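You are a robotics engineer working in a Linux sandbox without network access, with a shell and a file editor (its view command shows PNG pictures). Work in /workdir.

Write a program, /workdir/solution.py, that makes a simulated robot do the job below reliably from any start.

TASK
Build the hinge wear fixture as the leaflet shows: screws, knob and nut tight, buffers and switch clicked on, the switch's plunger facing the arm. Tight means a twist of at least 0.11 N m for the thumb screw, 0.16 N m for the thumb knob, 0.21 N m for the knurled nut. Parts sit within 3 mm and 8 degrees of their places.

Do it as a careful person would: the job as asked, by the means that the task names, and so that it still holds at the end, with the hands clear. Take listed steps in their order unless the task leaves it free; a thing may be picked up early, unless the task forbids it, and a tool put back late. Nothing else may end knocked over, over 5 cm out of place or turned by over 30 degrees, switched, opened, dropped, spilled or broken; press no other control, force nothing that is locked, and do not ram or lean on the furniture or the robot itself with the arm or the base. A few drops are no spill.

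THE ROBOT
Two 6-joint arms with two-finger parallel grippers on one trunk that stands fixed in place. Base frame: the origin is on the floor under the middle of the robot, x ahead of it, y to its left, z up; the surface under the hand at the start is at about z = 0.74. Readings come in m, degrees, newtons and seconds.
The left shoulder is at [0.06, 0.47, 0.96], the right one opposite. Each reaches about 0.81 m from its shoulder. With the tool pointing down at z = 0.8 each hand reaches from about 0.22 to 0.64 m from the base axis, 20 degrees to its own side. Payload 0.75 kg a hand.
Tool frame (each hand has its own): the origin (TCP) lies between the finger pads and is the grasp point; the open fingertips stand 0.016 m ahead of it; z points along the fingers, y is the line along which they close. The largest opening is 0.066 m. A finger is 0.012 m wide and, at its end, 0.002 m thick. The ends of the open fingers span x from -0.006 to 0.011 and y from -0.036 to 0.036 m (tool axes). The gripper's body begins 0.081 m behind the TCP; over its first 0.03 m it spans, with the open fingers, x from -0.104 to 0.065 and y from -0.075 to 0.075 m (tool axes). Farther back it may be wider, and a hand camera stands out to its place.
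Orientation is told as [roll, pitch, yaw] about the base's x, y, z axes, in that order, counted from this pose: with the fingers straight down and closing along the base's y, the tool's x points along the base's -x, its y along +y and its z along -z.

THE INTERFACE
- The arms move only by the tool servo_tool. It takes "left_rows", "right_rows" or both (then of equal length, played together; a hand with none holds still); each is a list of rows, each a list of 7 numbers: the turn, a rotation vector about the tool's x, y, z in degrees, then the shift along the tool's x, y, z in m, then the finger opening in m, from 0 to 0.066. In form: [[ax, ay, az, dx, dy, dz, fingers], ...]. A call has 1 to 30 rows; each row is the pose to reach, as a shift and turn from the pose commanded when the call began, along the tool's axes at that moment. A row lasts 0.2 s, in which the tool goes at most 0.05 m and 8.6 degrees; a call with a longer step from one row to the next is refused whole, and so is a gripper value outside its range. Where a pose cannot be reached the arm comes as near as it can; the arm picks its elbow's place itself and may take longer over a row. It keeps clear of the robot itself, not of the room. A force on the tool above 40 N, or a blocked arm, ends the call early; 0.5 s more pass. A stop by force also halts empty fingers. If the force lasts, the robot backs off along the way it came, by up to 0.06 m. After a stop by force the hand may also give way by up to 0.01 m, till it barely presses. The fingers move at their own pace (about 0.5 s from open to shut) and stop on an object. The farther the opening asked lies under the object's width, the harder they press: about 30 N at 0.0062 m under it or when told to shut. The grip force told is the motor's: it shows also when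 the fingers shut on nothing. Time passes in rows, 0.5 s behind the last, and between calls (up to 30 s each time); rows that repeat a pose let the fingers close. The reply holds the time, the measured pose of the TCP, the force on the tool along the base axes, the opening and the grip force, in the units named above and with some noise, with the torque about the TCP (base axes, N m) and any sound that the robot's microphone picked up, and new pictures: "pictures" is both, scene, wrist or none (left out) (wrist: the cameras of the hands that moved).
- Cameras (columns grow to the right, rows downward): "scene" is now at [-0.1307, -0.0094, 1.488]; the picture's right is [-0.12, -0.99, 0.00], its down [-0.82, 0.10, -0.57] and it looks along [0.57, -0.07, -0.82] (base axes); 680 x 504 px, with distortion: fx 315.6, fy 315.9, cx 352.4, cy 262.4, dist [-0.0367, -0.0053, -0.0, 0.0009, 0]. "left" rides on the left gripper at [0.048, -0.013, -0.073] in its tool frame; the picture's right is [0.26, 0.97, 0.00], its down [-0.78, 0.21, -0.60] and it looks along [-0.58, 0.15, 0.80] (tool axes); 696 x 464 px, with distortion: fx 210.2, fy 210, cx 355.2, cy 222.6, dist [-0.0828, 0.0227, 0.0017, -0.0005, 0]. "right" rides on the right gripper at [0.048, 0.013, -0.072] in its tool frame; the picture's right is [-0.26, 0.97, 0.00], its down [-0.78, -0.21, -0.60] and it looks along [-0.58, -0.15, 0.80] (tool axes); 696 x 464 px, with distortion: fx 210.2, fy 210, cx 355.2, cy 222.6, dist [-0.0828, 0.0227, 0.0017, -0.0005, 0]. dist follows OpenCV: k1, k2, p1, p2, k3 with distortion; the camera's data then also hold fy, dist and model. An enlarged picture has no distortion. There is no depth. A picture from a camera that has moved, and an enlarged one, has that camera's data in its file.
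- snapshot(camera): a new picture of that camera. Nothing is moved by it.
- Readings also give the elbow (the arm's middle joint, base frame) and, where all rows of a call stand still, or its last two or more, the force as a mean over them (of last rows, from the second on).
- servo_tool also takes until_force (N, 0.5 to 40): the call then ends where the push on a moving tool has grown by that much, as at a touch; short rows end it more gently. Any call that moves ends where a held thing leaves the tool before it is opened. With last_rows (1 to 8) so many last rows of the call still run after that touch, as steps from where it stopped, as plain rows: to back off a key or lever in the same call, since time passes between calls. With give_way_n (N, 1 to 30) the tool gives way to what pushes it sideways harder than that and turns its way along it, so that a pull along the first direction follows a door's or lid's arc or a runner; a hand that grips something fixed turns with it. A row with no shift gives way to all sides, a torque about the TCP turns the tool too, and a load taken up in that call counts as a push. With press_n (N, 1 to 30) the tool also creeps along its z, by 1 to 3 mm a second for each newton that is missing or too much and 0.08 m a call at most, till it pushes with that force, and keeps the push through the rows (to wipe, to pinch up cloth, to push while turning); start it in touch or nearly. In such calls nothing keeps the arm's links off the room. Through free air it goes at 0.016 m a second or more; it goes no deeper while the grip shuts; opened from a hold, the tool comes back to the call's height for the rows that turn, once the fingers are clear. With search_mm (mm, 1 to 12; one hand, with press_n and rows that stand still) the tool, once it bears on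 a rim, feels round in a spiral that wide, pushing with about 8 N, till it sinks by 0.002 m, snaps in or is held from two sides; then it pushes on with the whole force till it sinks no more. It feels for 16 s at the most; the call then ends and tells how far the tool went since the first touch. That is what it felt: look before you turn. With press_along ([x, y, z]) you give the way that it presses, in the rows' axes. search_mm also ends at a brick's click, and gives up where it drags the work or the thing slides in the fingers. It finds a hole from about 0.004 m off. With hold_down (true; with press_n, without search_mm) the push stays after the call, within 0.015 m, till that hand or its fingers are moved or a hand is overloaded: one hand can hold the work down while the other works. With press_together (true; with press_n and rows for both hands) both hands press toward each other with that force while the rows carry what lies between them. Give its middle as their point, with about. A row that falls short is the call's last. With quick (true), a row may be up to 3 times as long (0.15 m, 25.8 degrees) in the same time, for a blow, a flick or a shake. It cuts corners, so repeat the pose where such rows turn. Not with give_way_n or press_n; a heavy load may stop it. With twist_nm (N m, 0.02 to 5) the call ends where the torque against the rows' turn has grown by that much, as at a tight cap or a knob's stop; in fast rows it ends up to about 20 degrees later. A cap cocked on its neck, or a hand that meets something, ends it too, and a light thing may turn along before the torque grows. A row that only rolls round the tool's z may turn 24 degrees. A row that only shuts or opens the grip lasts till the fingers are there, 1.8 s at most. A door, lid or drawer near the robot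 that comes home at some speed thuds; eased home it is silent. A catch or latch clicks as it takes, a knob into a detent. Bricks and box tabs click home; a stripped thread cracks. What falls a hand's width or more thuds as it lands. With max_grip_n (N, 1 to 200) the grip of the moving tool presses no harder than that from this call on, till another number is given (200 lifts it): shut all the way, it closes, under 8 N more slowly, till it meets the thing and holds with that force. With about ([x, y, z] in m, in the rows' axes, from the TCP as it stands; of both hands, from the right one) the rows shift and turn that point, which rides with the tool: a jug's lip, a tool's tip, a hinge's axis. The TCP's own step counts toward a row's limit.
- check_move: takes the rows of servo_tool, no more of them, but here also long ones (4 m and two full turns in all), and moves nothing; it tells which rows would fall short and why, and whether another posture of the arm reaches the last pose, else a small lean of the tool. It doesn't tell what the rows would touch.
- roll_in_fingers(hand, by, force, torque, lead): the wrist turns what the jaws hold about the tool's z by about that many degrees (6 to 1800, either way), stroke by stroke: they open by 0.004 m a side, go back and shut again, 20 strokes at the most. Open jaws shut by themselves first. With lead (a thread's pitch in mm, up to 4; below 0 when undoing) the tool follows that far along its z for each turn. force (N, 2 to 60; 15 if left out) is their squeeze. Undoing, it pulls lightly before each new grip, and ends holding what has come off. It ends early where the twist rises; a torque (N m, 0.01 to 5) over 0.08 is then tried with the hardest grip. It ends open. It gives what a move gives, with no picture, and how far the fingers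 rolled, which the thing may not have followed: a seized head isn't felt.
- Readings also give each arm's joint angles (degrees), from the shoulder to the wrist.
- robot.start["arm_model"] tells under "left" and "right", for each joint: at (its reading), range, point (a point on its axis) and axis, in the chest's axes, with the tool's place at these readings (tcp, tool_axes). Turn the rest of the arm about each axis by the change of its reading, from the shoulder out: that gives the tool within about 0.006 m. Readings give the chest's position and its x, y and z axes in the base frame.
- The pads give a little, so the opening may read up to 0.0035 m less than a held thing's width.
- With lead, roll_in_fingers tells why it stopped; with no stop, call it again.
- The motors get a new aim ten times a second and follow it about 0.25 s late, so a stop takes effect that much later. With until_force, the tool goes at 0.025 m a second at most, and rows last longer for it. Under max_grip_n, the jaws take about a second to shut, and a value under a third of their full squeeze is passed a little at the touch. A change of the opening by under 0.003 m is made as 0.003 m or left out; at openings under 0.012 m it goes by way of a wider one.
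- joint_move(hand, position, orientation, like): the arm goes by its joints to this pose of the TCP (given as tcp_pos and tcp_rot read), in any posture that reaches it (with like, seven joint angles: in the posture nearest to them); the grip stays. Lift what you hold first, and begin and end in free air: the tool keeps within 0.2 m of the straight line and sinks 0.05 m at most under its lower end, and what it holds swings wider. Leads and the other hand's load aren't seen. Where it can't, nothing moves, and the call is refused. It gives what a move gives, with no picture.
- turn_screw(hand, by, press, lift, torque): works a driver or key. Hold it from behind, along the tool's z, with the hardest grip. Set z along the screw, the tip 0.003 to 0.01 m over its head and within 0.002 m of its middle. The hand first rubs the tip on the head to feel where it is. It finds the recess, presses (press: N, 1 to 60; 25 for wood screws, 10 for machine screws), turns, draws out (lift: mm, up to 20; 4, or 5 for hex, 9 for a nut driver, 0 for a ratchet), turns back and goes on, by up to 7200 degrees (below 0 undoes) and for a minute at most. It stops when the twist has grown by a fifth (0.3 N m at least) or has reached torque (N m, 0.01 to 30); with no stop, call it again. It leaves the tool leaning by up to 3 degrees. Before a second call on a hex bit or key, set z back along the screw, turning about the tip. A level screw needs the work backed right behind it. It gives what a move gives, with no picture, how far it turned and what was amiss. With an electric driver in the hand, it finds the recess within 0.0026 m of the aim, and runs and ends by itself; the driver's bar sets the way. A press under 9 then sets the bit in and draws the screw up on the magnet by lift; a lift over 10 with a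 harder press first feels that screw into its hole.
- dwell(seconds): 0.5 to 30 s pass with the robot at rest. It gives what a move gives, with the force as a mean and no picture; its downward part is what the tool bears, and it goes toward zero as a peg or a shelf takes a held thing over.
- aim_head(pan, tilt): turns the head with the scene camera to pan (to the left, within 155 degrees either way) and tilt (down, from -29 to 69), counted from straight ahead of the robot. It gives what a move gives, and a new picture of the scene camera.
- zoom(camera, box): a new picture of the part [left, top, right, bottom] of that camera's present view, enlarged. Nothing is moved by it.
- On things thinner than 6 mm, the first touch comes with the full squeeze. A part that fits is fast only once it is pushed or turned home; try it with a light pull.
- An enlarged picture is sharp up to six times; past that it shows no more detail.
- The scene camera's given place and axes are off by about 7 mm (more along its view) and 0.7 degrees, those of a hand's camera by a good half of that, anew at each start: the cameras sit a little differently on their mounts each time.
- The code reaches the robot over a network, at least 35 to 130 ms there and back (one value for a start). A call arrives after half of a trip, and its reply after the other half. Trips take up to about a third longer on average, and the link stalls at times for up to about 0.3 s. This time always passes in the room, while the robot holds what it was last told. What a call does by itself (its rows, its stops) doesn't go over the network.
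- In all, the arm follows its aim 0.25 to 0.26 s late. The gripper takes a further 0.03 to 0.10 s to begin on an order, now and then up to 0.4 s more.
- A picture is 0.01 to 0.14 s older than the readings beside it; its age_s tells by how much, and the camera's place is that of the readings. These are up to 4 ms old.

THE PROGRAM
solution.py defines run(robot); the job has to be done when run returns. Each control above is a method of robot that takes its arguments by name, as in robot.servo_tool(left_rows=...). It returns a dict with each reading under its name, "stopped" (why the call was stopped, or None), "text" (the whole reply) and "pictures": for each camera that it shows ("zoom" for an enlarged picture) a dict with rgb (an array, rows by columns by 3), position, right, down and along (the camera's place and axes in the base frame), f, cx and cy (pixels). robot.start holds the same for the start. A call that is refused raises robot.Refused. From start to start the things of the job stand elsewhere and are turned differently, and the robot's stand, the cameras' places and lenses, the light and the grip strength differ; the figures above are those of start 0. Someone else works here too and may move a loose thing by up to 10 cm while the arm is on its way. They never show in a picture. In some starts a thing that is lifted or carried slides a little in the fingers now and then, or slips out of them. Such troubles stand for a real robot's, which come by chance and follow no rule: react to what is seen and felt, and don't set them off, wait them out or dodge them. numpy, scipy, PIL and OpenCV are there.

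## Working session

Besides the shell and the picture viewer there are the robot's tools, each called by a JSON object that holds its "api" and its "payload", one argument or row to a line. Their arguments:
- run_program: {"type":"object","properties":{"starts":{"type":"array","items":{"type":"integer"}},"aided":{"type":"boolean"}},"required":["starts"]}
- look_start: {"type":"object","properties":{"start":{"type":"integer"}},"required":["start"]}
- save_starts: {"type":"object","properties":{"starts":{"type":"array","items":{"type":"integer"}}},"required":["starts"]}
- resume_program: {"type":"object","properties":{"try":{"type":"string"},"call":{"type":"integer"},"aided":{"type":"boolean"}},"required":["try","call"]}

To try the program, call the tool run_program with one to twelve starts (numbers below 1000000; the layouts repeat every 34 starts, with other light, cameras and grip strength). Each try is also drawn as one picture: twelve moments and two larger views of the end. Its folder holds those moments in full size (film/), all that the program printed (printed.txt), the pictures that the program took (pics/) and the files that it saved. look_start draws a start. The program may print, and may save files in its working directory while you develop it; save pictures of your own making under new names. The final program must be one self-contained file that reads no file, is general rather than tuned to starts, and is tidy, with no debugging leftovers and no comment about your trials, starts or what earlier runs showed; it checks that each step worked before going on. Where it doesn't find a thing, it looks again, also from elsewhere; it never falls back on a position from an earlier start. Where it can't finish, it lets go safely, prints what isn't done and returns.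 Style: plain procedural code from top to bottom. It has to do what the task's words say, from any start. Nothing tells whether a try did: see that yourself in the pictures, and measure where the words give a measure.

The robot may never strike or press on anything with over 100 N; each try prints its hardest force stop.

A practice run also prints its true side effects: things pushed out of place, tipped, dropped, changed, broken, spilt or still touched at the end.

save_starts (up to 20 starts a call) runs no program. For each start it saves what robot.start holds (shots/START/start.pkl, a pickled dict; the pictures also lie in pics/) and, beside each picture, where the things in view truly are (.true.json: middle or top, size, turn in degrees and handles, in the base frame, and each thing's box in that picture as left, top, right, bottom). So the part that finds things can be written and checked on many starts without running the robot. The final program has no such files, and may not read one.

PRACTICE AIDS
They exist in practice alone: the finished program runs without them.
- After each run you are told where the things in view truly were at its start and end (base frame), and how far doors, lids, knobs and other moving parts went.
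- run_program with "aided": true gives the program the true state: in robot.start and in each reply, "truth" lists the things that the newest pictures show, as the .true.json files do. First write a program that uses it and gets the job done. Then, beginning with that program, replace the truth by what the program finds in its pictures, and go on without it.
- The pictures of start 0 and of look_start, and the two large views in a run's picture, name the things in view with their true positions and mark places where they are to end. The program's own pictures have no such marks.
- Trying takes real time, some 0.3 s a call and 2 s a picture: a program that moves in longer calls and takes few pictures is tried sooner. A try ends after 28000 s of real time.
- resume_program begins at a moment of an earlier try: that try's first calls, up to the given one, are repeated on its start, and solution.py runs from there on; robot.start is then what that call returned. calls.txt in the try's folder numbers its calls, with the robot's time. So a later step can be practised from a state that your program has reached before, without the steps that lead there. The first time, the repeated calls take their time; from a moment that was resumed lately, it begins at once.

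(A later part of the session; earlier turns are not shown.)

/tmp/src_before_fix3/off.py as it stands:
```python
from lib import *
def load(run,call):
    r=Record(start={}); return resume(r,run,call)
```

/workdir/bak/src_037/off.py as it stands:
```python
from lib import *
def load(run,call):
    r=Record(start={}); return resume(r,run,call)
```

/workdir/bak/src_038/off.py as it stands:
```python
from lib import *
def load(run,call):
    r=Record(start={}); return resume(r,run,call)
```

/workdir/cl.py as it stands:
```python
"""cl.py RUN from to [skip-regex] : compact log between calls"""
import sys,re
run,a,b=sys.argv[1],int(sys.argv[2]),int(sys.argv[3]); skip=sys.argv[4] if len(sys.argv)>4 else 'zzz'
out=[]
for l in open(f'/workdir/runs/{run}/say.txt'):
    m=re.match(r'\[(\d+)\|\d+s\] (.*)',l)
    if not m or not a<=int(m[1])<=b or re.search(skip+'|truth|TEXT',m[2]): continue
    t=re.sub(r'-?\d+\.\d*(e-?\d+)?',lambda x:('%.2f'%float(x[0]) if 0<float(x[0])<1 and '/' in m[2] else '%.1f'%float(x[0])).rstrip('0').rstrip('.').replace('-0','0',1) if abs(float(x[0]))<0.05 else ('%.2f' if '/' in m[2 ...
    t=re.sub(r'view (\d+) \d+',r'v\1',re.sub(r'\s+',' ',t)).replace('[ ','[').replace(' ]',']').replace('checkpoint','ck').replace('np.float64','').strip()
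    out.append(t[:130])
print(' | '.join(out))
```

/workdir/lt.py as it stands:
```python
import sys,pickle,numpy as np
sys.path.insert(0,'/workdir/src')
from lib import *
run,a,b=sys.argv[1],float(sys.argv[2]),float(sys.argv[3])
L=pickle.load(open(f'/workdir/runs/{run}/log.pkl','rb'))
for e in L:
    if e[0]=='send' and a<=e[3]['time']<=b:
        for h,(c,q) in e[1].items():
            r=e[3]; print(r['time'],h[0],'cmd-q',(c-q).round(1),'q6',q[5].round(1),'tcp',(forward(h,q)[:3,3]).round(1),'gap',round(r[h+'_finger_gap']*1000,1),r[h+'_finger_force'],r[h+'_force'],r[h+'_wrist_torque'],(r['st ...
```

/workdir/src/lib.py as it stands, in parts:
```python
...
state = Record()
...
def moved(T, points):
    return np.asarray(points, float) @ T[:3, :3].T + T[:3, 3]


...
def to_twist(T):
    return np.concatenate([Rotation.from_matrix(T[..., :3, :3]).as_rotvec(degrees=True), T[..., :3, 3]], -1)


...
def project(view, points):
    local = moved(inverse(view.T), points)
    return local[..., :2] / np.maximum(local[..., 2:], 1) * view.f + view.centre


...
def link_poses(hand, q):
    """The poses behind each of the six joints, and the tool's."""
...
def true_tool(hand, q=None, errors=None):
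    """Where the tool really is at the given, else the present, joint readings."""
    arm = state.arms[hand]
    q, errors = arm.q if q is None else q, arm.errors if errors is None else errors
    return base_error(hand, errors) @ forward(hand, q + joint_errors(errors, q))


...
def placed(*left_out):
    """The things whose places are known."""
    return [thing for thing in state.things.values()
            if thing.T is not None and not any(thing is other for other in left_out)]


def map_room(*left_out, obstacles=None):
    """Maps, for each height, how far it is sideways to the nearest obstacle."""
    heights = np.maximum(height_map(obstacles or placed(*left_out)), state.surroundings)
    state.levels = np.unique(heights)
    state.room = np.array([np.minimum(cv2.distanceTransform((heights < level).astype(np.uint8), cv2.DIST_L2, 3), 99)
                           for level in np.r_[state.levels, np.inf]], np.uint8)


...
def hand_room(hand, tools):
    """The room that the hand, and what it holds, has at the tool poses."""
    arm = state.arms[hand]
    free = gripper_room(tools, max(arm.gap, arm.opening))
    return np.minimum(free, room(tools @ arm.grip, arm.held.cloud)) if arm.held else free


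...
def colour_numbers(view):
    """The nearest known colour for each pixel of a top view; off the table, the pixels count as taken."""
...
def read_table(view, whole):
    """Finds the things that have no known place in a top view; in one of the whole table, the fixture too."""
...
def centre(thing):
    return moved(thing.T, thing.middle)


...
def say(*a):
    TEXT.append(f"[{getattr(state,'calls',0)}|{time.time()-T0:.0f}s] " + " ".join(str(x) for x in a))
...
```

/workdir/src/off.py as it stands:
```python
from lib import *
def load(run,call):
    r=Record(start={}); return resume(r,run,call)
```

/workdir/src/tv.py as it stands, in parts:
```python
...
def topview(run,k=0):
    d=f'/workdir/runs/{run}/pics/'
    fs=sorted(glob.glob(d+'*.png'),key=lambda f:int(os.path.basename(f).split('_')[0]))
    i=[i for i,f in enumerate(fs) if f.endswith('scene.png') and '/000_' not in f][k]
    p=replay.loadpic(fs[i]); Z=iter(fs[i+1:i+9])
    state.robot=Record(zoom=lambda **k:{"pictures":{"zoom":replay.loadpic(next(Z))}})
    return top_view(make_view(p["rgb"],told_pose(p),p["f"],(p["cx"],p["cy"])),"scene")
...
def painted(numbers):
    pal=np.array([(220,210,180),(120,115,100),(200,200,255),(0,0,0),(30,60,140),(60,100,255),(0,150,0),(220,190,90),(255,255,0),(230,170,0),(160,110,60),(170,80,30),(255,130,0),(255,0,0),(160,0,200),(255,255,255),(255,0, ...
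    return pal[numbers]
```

View /tmp/m.png

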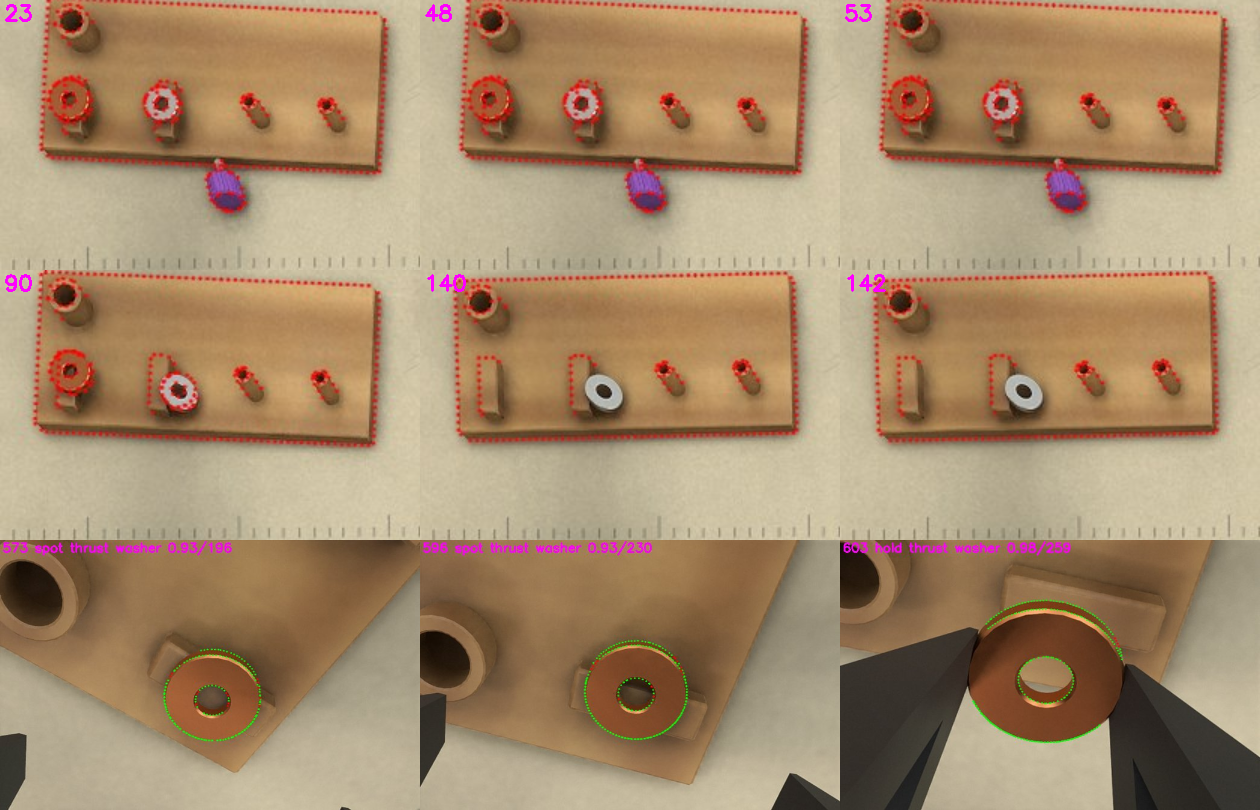

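```bash
cd /workdir/src; ls ../runs/039_start35/pics | grep png | sed 's/_.*//' | sort -n | tr '\n' ' ' | tail -c 400; echo; cat tv.py; cd ..; for a in "039_start41 222 260" "039_start44 208 245" "039_start47 236 270"; do echo "== $a"; python cl.py $a 'settle' | fold -w 220; done
```

```text
489 496 501 502 503 513 514 517 615 616 619 621 631 632 633 634 635 636 637 638 639 642 644 649 653 654 655 680 681 684 686 691 695 696 697 716 717 721 723 728 732 733 734 756 757 760 762 767 772 773 774 806 807 810 827 828 831 833 838 842 843 844 869 870 871 885 886 889 892 894 910 911 912 913 914 915 916 917 918 921 927 928 929 930 931 932 933 934 935 938 944 945 946 947 948 949 950 951 952 955 
"""offline: the k-th top view of a run"""
from off import *
import replay, glob, os
def topview(run,k=0):
    d=f'/workdir/runs/{run}/pics/'
    fs=sorted(glob.glob(d+'*.png'),key=lambda f:int(os.path.basename(f).split('_')[0]))
    i=[i for i,f in enumerate(fs) if f.endswith('scene.png') and '/000_' not in f][k]
    p=replay.loadpic(fs[i]); Z=iter(fs[i+1:i+9])
    state.robot=Record(zoom=lambda **k:{"pictures":{"zoom":replay.loadpic(next(Z))}})
    return top_view(make_view(p["rgb"],told_pose(p),p["f"],(p["cx"],p["cy"])),"scene")
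def fresh():
    state.things=make_things(); state.fixture=state.things['fixture']; state.report=[]
def painted(numbers):
    pal=np.array([(220,210,180),(120,115,100),(200,200,255),(0,0,0),(30,60,140),(60,100,255),(0,150,0),(220,190,90),(255,255,0),(230,170,0),(160,110,60),(170,80,30),(255,130,0),(255,0,0),(160,0,200),(255,255,255),(255,0,255)],np.uint8)
    return pal[numbers]
== 039_start41 222 260
v50 seat fixture 0.99/289 | fixture [-0.6 0.3 -0.1] [0.2 0.2 0.1] | v51 check bracket 0.99/653 | check bracket [-0.8 2.2 0.2 -2.5 -0.5 0.5] | v52 seat fixture 0.98/496 | fixture [-0.1 0.2 -0.2] [0 -0.1 -0.1] | v53 check 
bracket 0.88/502 | check bracket [-0.4 1.8 0.2 -2.6 -0.6 0.8] | SETBACK the bracket does not sit on its seat | ck setback 233 | view 54 table; missing [] weak [] odd [('second screw', 180, 28)] | goal [0 0 90.0 410.0 50.
0 0] 0 now [0 0 93.7 415.9 50.4 0] 0.3 | v55 seat fixture 0.99/419 | fixture [-0.6 -0.6 -0.2] [0.2 0.1 0.1] | v56 check bracket 1.00/657 | check bracket [-0.7 2.2 0.2 -2.5 -0.4 0.8] | v57 seat fixture 0.99/427 | fixture 
[0 0.1 0.1] [0.1 0 0] | v58 check bracket 0.99/661 | check bracket [-0.6 2.2 0.2 -2.4 -0.3 0.9]
== 039_start44 208 245
v44 seat fixture 0.96/367 | fixture [0.3 0.3 -0.7] [0 0 0] | v45 check bracket 0.96/678 | check bracket [0.3 -2.0 0.8 3.3 0.2 2.2] | v46 seat fixture 0.93/491 | fixture [-0.2 -0.2 0.4] [0 -0.1 0] | v47 check bracket 0.77
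/552 | check bracket [-2.2 0.9 -0.1 -1.6 -2.8 14.8] | v48 seat fixture 0.98/454 | fixture [0.2 0 0] [0 0 -0.1] | v49 check bracket 0.77/584 | check bracket [-2.2 -0.2 0.3 -0.1 -2.3 13.5] | SETBACK the bracket does not si
t on its seat | ck setback 219 | view 50 table; missing [] weak [] odd [] | goal [0 0 -90.0 420.0 -10.0 0] 0 now [0 0 -91.6 423.4 -14.8 0] 0.1 | v51 seat fixture 0.99/361 | fixture [-0.6 0.4 -0.2] [-0.1 0.1 0] | v52 chec
k bracket 0.98/733 | check bracket [-0.1 -1.9 0.9 3.8 0.5 3.1] | v53 seat fixture 1.00/351 | fixture [0.2 0 0] [0.1 0.1 0] | v54 check bracket 0.98/480 | check bracket [0.1 -1.9 0.8 3.8 0.4 2.8]
== 039_start47 236 270
v50 seat fixture 0.98/297 | fixture [-0.6 0.4 0.3] [0 0 0.2] | v51 check bracket 0.98/580 | check bracket [-2.5 0.2 0.8 1.0 -2.0 2.2] | v52 seat fixture 1.00/368 | fixture [-0.3 -0.2 0] [0.1 0.1 -0.1] | v53 check bracket
 0.99/695 | check bracket [-2.6 0.1 0.9 0.5 -1.8 1.7] | SETBACK the bracket does not sit on its seat | ck setback 246 | view 54 table; missing [] weak [] odd [('knob', 29, 4)] | goal [0 0 -90.0 450.0 -20.0 0] 0.2 now [0 
0 -92.3 454.1 -26.3 0] 1.0 | v55 seat fixture 0.97/334 | fixture [0 -0.9 0.6] [0.1 0.2 -0.1] | v56 check bracket 0.98/706 | check bracket [-3.1 0.4 1.1 0.6 -1.6 1.5] | v57 seat fixture 0.97/491 | fixture [0.2 0.4 -0.4] [
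0 0.1 0]
```

```bash
cd /workdir; for d in runs/039_*; do echo -n "$(basename $d | cut -c10-): "; python - $d <<'E'
import sys,re
L=open(sys.argv[1]+'/say.txt').read().split('\n')
i=next(k for k,l in enumerate(L) if 'fetched bracket' in l); j=next(k for k,l in enumerate(L) if re.search(r'\] check bracket',l))
r=[l for l in L[:i] if 'route bracket' in l][-1]
c=lambda s:re.sub(r'\s+',' ',re.sub(r'-?\d+\.\d*(e-?\d+)?',lambda m:'%.1f'%float(m[0]),s.split('] ',1)[1]))
print(c(r).split('grip')[0][14:],'|',' | '.join(c(l).replace('down','d') for l in L[i:j+1] if re.search(r'\]\s+(down|base|check|hold gap)',l)).replace('hold gap','h')[:330])
E
done
```

```text
15: left final tilt 0.0 0.0  | checkpoint fetched bracket 141 | h 7.0 turn [ 0.1 -0.3 0.0] shift [ 0.3 -0.0 -0.2] | base [-0.1 0.1 0.4] strain 0.4 |  d -0.5 [ 1.2 -0.5 1.2] [0.9, -1.4, 3.9] | checkpoint on bracket 159 | check bracket [ 0.1 -0.7 -0.2 -0.0 -0.2 0.6]
35: left final tilt 10.0 10.0  | checkpoint fetched bracket 272 | h 7.3 turn [ 0.1 1.1 -0.2] shift [-0.9 0.1 -0.2] | base [-0.1 -0.0 -0.2] strain 0.2 |  d -0.5 [-0.4 0.7 -0.0] [-6.2, 7.3, 2.0] | checkpoint on bracket 284 | check bracket [-0.2 -0.8 -0.3 0.8 -0.9 2.5]
36: left final tilt 0.0 0.0  | checkpoint fetched bracket 227 | h 7.2 turn [ 0.3 -1.0 0.1] shift [ 1.1 0.0 -0.5] | base [ 0.2 -0.2 -0.2] strain 0.5 |  d -0.5 [0.2 0.2 0.9] [-0.2, -0.3, 6.3] | checkpoint on bracket 241 | check bracket [ 0.7 -0.3 0.1 -0.1 0.0 0.6]
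39: left final tilt 0.0 0.0  | checkpoint fetched bracket 244 | h 7.2 turn [-0.1 0.4 -0.0] shift [-0.2 0.0 -0.1 ] | base [ 0.3 -0.1 -0.1] strain 0.4 |  d -0.5 [0.8 0.5 1.6] [1.5, -1.4, 1.7] | checkpoint on bracket 262 | check bracket [ 0.1 -0.8 0.0 0.1 0.2 0.6]
40: left final tilt 30.0 30.0  | checkpoint fetched bracket 236 | h 7.2 turn [ 0.2 -0.2 0.1] shift [ 0.1 0.0 -0.0] | base [0.1 0.5 0.8] strain 1.0 |  d -0.5 [-0.1 -0.3 0.6] [0.1, -2.0, 2.2] | checkpoint on bracket 250 | check bracket [ 0.3 -0.2 -0.2 -0.7 -0.8 0.0]
41: left final tilt 10.0 10.0  | checkpoint fetched bracket 198 | h 7.1 turn [-0.3 -0.4 -0.1] shift [ 0.6 -0.3 -0.3] | base [-0.7 -0.5 1.8] strain 1.9 |  d -0.5 [-0.3 -0.6 1.9] [-4.7, 6.8, -3.9] | checkpoint on bracket 216 | check bracket [-0.2 2.3 0.3 -2.0 -0.5 0.9]
44: left final tilt 10.0 10.0  | checkpoint fetched bracket 185 | h 7.2 turn [-0.0 -0.4 0.1] shift [ 0.4 -0.2 0.3] | base [ 0.0 -0.2 0.3] strain 0.4 |  d -0.5 [ 1.8 -2.5 2.8] [-1.5, 1.4, 1.5] |  d -4 [ 1.0 -2.0 0.9 ] [1.4, -2.3, 7.6] | checkpoint on bracket 204 | check bracket [ 0.3 -2.0 0.8 3.3 0.2 2.2]
45: left final tilt 30.0 30.0  | checkpoint fetched bracket 200 | h 7.3 turn [ 0.0 -0.1 -0.1] shift [ 0.2 -0.1 0.2 ] | base [-0.3 -0.1 0.6] strain 0.7 |  d -0.5 [0.6 0.5 0.5] [-9.1, 14.5, -0.4] | checkpoint on bracket 218 | check bracket [0.1 0.2 0.0 0.6 0.5 0.3 ]
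47: left final tilt 50.0 50.0  | checkpoint fetched bracket 209 | h 7.3 turn [0.1 0.3 0.1] shift [-0.1 0.1 -0.4] | base [ 0.3 -0.5 0.1] strain 0.8 |  d -0.5 [-0.6 -0.6 2.3] [-15.2, 9.1, 5.2] | checkpoint on bracket 227 | check bracket [-3.4 -0.3 1.0 0.7 -1.8 0.6]
48: left final tilt 10.0 10.0  | checkpoint fetched bracket 197 | h 7.2 turn [ 0.0 -0.2 0.1] shift [ 0.4 -0.1 -0.1] | base [ 0.1 -0.2 -0.1] strain 0.3 |  d -0.5 [ 0.1 -0.0 0.4] [3.8, -4.8, 3.0] | checkpoint on bracket 216 | check bracket [-0.1 -0.5 -0.2 0.1 -0.3 1.0 ]
52: left final tilt 0.0 0.0  | checkpoint fetched bracket 239 | h 7.2 turn [ 0.1 -0.2 0.0] shift [ 0.3 -0.0 -0.4] | base [0.3 0.1 0.3] strain 0.5 |  d -0.5 [-0.8 0.8 0.3] [-3.9, 4.5, 4.0] | checkpoint on bracket 251 | check bracket [ 0.0 -0.3 0.1 -0.6 -0.6 0.2]
9: left final tilt 20.0 20.0  | checkpoint fetched bracket 175 | h 7.2 turn [0.3 1.2 0.0 ] shift [-1.0 0.1 -0.5] | base [-0.1 0.0 -0.0] strain 0.2 |  d -0.5 [ 0.4 -0.5 0.6] [2.0, -3.4, 3.6] | checkpoint on bracket 189 | check bracket [0.1 0.4 0.1 0.9 0.3 0.4]
```

```bash
cd /workdir; for a in "039_start41 1036 1056" "039_start45 790 836" "039_start45 1195 1240" "039_start9 590 640"; do echo "== $a"; python cl.py $a 'seat fixture|fixture \[' | fold -w 220 | cut -c1-220 | head -9; done
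```

```text
== 039_start41 1036 1056
v167 check knob 0.94/306 | check knob [-0.9 0.2 0.2 -0.6 0.3 -0.8] | ck mounted knob 1037 | route black disc left final tilt 30.0 30.0 grip [0 0 9.0] costs [0.7 0.6 0] | v168 spot black disc 0.98/392 | spot [0.6 -0.1 0.5
] [0 0 0] at [341.6 -159.5 6.5] 0 | v169 spot black disc 0.88/571 | spot [0.2 -0.1 -0.2] [0 0 0] at [341.9 -159.5 6.3] 0 | settle [-0.9 0 -0.9] | v170 hold black disc 0.91/591 | hold gap 53.8 turn [-0.2 -2.8 -0.1] shift 
[3.2 0.1 3.2] | ck fetched black disc 1051 | lookout 10 70 from vertical 28.0 cost 3.8 | STOPPED stopped in row 4 (left hand): the force on the tool passed its limit at 40 N (the readings are from after the stop); the c 
| SETBACK stopped in row 4 (left hand): the force on the tool passed its limit at 40 N (the readings are from after the stop); the c | ck setback 1053
== 039_start45 790 836
stir [-0.4 -0.4] [20.2, 24.0, -8.4] | stir [1.4 2.1] [-16.8, -15.8, 4.2] | stir [-0.2 0.2] [18.2, 16.2, -4.9] | stir [0.2 -0.5] [-14.7, -11.4, 1.2] | stir [-0.2 1.3] [16.1, 12.6, -4.6] | stir [-0.2 -0.8] [13.6, 21.8, -7.
3] | v119 check bush 0.91/138 | check bush [0 0.4 0 -0.3 -0.3 6.9] | v120 spot bush 0.90/209 | spot [-0.6 -0.4 0] [-0.2 -0.3 0] at [425.0 64.3 81.8] 0 | settle [-1.3 -0.4 1.1] | settle [-0.1 0.9 -2.2] | settle [-0.6 0.3 
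-3.4] | settle [1.4 0.1 2.3] | settle [0.4 0.1 0.4] | press 4 [0.2 0 -0.3] [2.7, -2.3, 9.1] False | press 8 [0.2 0.3 -0.5] [-4.5, 6.0, 10.0] False | press 12 [-0.1 0.6 -2.4] [-1.1, 4.3, 13.5] False | press 16 [0 0.7 -3.1
] [2.4, -1.8, 18.1] False | press 20 [-0.1 0.7 -3.4] [3.5, -3.9, 21.6] False | press 24 [0.1 1.1 -5.6] [-0.2, 2.5, 21.6] False | press 28 [-0.1 1.2 -7.1] [-4.8, 6.3, 26.6] False | press 32 [0.1 1.5 -7.5] [5.8, -5.3, 32.8
] False | press 36 [0.1 1.5 -7.5] [-7.3, 11.2, 33.1] False | v122 check bush 0.97/161 | check bush [0.3 0.2 0 -0.9 -0.2 -1.6] | ck mounted bush 830 | route sleeve left final tilt 0 0 grip [0 0 10.0] costs [0 1.4 0] | v12
3 spot sleeve 0/197 | SETBACK the sleeve is not where it was | ck setback 834
== 039_start45 1195 1240
stroke 1500 0.06 26.20 [-0.21, -0.09, 0.08] | at [-0.3 -0.1 -0.1] | stroke 1800 0 26.20 [-0.07, 0.24, 0.07] | at [0.8 0.1 0.2] | STOPPED stopped in row 16 (right hand): the torque grew by the amount asked; the commanded 
pose is now the measured one | stroke 2100 0.21 24.40 [0.18, -0.22, 0] | at [15.6 -10.3 3.2] | settle [15.6 -8.1 4.5] | settle [15.1 -7.7 4.5] | settle [14.2 -6.4 4.8] | settle [14.2 -6.0 4.4] | settle [13.9 -5.3 3.1] | 
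SETBACK the fingers miss the nut | ck setback 1216 | view 188 table; missing [] weak [] odd [] | goal [0 0 -90.0 420.0 -10.0 0] 0 now [0 0 -92.1 422.3 -8.9 0] 0 | v190 check nut 0.95/245 | check nut [0.9 -0.5 -0.1 1.0 -0
.1 -2.2] | tighten right -150 150 | v191 spot nut 0.87/314 | spot [-0.4 -1.2 -1.9] [-0.1 -0.3 0] at [418.0 -95.2 118.3] 0
== 039_start9 590 640
down 1.5 [-0.5 0.1 6.8] [-8.1, 11.1, 5.6] | down 1.7 [0.5 -0.3 6.6] [-5.2, 8.2, 5.7] | down 1.6 [-0.2 1.2 6.5] [2.5, -2.1, 8.7] | down 1.5 [-0.5 -1.0 6.4] [6.9, -6.9, 8.7] | down 1.4 [0.8 -0.8 5.9] [0.3, -0.6, 7.5] | loo
kout 40 14 from vertical 40.0 cost 13.3 | v90 hold door arm 0.94/245 | hold gap 33.5 turn [0 -1.3 0] shift [-2.9 -0.1 6.9] | v92 seat bracket 0.89/101 | base [-0.7 -0.2 -1.0] strain 1.3 | settle [-1.5 -0.5 2.4] | settle 
[-0.6 0.1 3.3] | settle [0.1 0.6 2.8] | settle [-0.6 0.1 0.8] | down 57 [-0.3 1.2 54.8] [-2.9, 2.1, 0.4] | down 49 [-0.6 1.5 46.3] [1.6, -1.7, 0.6] | down 41 [-0.2 1.3 39.2] [-8.3, 10.5, -0.7] | down 33 [0.6 0 35.8] [0.6
, -0.5, 0.9] | down 25 [0.1 0.7 22.9] [-0.2, -0.1, 0.3] | down 17 [0.1 0.9 16.6] [-3.6, 3.7, 0.1] | down 9 [-0.3 1.9 7.2] [-2.9, 3.7, 0.5] | down 1 [2.0 0.1 3.1] [-8.2, 10.6, 0.7] | down -4 [2.1 -1.3 2.3] [4.5, -4.3, 10.
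1] | ck on door arm 621 | v94 check door arm 0.98/439 | check door arm [0.1 -0.3 -1.0 0.4 3.1 1.6] | v96 check door arm 0.99/357 | check door arm [-2.1 0.1 -1.1 -0.1 1.9 5.3] | v98 check door arm 0.99/493 | check door ar
m [-0.1 0.3 -1.1 0.9 3.3 3.2] | SETBACK the door arm does not sit on its seat | ck setback 639
```

```bash
cd /workdir; t(){ awk -v c=$2 '$1==c{print $2}' runs/$1/calls.txt; }; python lt.py 039_start41 $(t 039_start41 1048) $(t 039_start41 1056); sed -n '1050,1056p' runs/039_start41/calls.txt | tr '\n' ';'; echo; python lt.py 039_start45 $(t 039_start45 1196) $(t 039_start45 1208);  awk '$1>=1196 && $1<=1208' runs/039_start45/calls.txt | tr '\n' ';'; grep -n "TEXT" runs/039_start45/say.txt | awk -F'[][|]' '$2>1190 && $2<1210' | cut -c1-220; cd src; cat > t.py <<'E'
from off import *
th=load('039_start41',1051)
h='left'; a=state.arms[h]; print(a.q,to_twist(true_tool(h)),to_twist(state.fixture.T)); print({n:centre(t).round() for n,t in th.items() if t.T is not None and n in('knob','door arm','second screw')})
th=load('039_start41',1053); a=state.arms[h]; print(a.q,to_twist(true_tool(h))); map_room(a.held); print(hand_room(h,true_tool(h)[None]))
for k,T in enumerate(link_poses(h,a.q)): print(k,T[:3,3])
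E
python t.py
```

```text
1999.5 l cmd-q [ 0.1 -0.8 -0.1  0.1 -0.9 -0. ] q6 -2.5 tcp [ 335.7 -160.5   19.3] gap 65.9 0.1 [-7.7, 18.6, 4.6] [0.18, 0.14, 0.06] 
2001.0 l cmd-q [ 0.1 -1.   0.3  0.2 -0.7 -0.3] q6 -2.2 tcp [ 336.4 -161.9   19.5] gap 53.8 33.2 [-0.1, -0.1, 3.2] [0.37, 0.07, 0.05] 
2003.2 l cmd-q [ 0.  -3.  -0.6  0.  -0.   0.1] q6 -1.7 tcp [ 336.  -161.5   52.1] gap 53.8 32.6 [9.5, -24.2, -8.9] [0.17, -0.02, 0.04] 
2005.4 l cmd-q [ 33.3 -40.7  36.  -32.1  36.7 111.5] q6 -1.6 tcp [ 335.7 -161.3   56.7] gap 53.8 32.9 [-0.8, 2.2, -1.6] [-0.2, -0.16, -0.04] stopped in row 4 (le
2008.3 l cmd-q [ 0.  -3.1 -0.5 -0.2 -0.4  0.3] q6 -1.2 tcp [ 335.7 -160.    88.9] gap 53.8 33.1 [3.0, -7.1, -9.3] [-0.16, -0.14, -0.03] 
2010.1 l cmd-q [ 0.1 -0.9 -0.1  0.1 -0.5 -0.2] q6 -1.8 tcp [ 336.  -159.1   55.3] gap 53.8 33.0 [1.7, -5.0, -0.1] [0.18, 0.19, 0.03] 
1050 2003.2 s servo_tool;1051 2003.3 s zoom;1052 2005.4 s servo_tool;1053 2006.2 s joint_move;1054 2008.3 s servo_tool;1055 2010.1 s servo_tool;1056 2011.0 s joint_move;
2133.6 r cmd-q [ 0.  -1.3 -0.3  0.  -0.1 -0.2] q6 -149.8 tcp [412.  -89.9 139.1] gap 35.2 0.0 [-0.2, -0.3, -0.3] [-0.05, 0.0, -0.01] 
2134.9 r cmd-q [-0.  -1.3 -0.4  0.   0.2 -0.2] q6 -149.8 tcp [412.3 -89.5 139.2] gap 26.2 23.8 [8.9, 10.1, 2.2] [-0.3, 0.26, 0.01] 
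2141.5 r cmd-q [ 0.  -1.3 -0.4  0.1  0.1  0.3] q6 114.4 tcp [412.6 -90.2 139.1] gap 26.2 24.0 [2.3, 2.9, -0.4] [0.09, -0.07, 0.05] 
2143.0 r cmd-q [ 0.  -1.3 -0.4  0.1  0.1  0.3] q6 149.7 tcp [412.4 -90.2 138.5] gap 26.2 23.8 [6.5, 6.5, -0.2] [-0.07, 0.24, 0.07] 
2147.4 r cmd-q [ 0.  -1.2 -0.4  0.1  0.2 -0.4] q6 -149.6 tcp [413.  -89.8 139.5] gap 35.2 0.1 [4.5, 4.7, -0.1] [-0.06, 0.11, 0.01] 
2148.8 r cmd-q [-0.  -1.2 -0.4  0.1  0.  -0.2] q6 -149.8 tcp [412.4 -89.9 139.6] gap 26.2 24.5 [0.2, -1.1, 0.2] [-0.01, -0.05, -0.08] 
2153.6 r cmd-q [  0.2  -1.1  -0.4   0.2  -0.7 138.3] q6 -23.5 tcp [412.2 -93.2 140.2] gap 24.4 24.0 [-3.5, -4.4, -0.4] [0.14, -0.12, -0.05] stopped in row 16 (r
2156.9 r cmd-q [ 1.5 -1.2 -0.1  0.6  1.3 -2.4] q6 -147.6 tcp [427.8 -99.9 142.1] gap 36.4 2.3 [11.5, 6.6, -5.0] [-0.18, -0.05, -0.34] 
2158.4 r cmd-q [ 1.8 -1.9 -0.6  0.7  0.9 -1.2] q6 -149.0 tcp [426.9 -99.  145.8] gap 35.7 0.9 [7.0, 2.7, -7.8] [0.04, -0.33, -0.16] 
2160.8 r cmd-q [ 1.7 -0.1  0.5  0.6  0.5 -0.8] q6 -149.4 tcp [427.9 -97.9 143.6] gap 35.2 0.1 [5.5, 0.4, 8.6] [0.03, -0.23, -0.06] 
2162.5 r cmd-q [ 1.9 -1.7 -0.5  0.6  1.1 -1. ] q6 -149.0 tcp [426.3 -98.4 145.2] gap 35.8 1.1 [5.5, 1.1, -7.7] [0.18, -0.21, -0.21] 
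2164.9 r cmd-q [ 1.9 -0.   0.5  0.6  0.5 -0.9] q6 -149.1 tcp [427.4 -97.5 143.6] gap 35.2 0.0 [5.6, 0.7, 8.2] [0.09, -0.27, -0.08] 
1196 2133.6 s servo_tool;1197 2134.9 s servo_tool;1198 2141.5 s servo_tool;1199 2143.0 s servo_tool;1200 2147.4 s servo_tool;1201 2148.8 s servo_tool;1202 2153.6 s servo_tool;1203 2154.3 s joint_move;1204 2156.9 s servo_tool;1205 2158.4 s servo_tool;1206 2160.8 s servo_tool;1207 2162.5 s servo_tool;1208 2164.9 s servo_tool;[-67.59  64.48  39.38   5.8   45.7   -1.71] [  76.25  132.63  -20.28  340.01 -158.48   51.38] [ -0.03  -0.01  93.25 414.21  49.44  -0.09]
{'door arm': array([413.,  60.,  95.]), 'knob': array([418., -25., 116.]), 'second screw': array([442., -73.,  49.])}
[-67.58  63.97  39.47   5.64  46.37  -1.61] [  76.32  132.89  -20.19  339.62 -157.63   55.75]
[35.]
0 [ 60. 470. 220.]
1 [ 60. 470. 220.]
2 [172.87 196.48 297.76]
3 [284.18 -73.25 228.08]
4 [284.18 -73.25 228.08]
5 [284.18 -73.25 228.08]
6 [ 335.61 -160.72   56.42]
```

```bash
cd /workdir/src; cat > t.py <<'E'
from tv import *
th=load('039_start35',853)
v=topview('039_start35',5)
for t in placed(state.fixture): t.T=t.T if t.base else None
th['top washer'].sought_at=[]
read_table(v,True)
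print(dict(state.report)['top washer'],[centre(Record(T=T,middle=th['top washer'].middle)) for T in th['top washer'].guesses], state.scene_error[:3,3])
v=topview('039_start35',5); n=colour_numbers(v)
F=state.fixture
X,Y=np.meshgrid(np.arange(-160,160,.5),np.arange(80,-80,-.5)); p=project(v,moved(F.T,np.dstack([X,Y,0*X+16.2]))).astype(np.float32)
im=cv2.remap(v.rgb,p,None,1); w=(im.min(2)>170)&(Y<-36)&(Y>-70)&(abs(X)<110); print(X[w].min(),X[w].max(),Y[w].min(),Y[w].max())
Image.fromarray(np.hstack([im,painted(cv2.remap(n.astype(np.int16),p,None,0))])).save('/tmp/m.png')
E
python t.py
```

```text
[[ 1.84  0.71  0.62  0.  ]
 [ 1.38  0.75  0.68 90.  ]
 [ 1.36  0.76  0.76 27.7 ]
 [ 1.32  0.76  0.61 90.  ]
 [ 1.31  0.69  0.78 72.52]
 [ 1.18  0.7   0.53 90.  ]
 [ 1.15  0.68  0.52 90.  ]
 [ 1.12  0.68  0.6  58.12]
 [ 1.03  0.71  0.49 54.88]
 [ 1.01  0.46  0.59 90.  ]
 [ 0.94  0.51  0.48 90.  ]
 [ 0.83  0.45  0.43 90.  ]] [array([408.25, 411.27,  10.  ])] [-3.04  6.51 12.46]
-85.0 45.5 -60.5 -52.0
```

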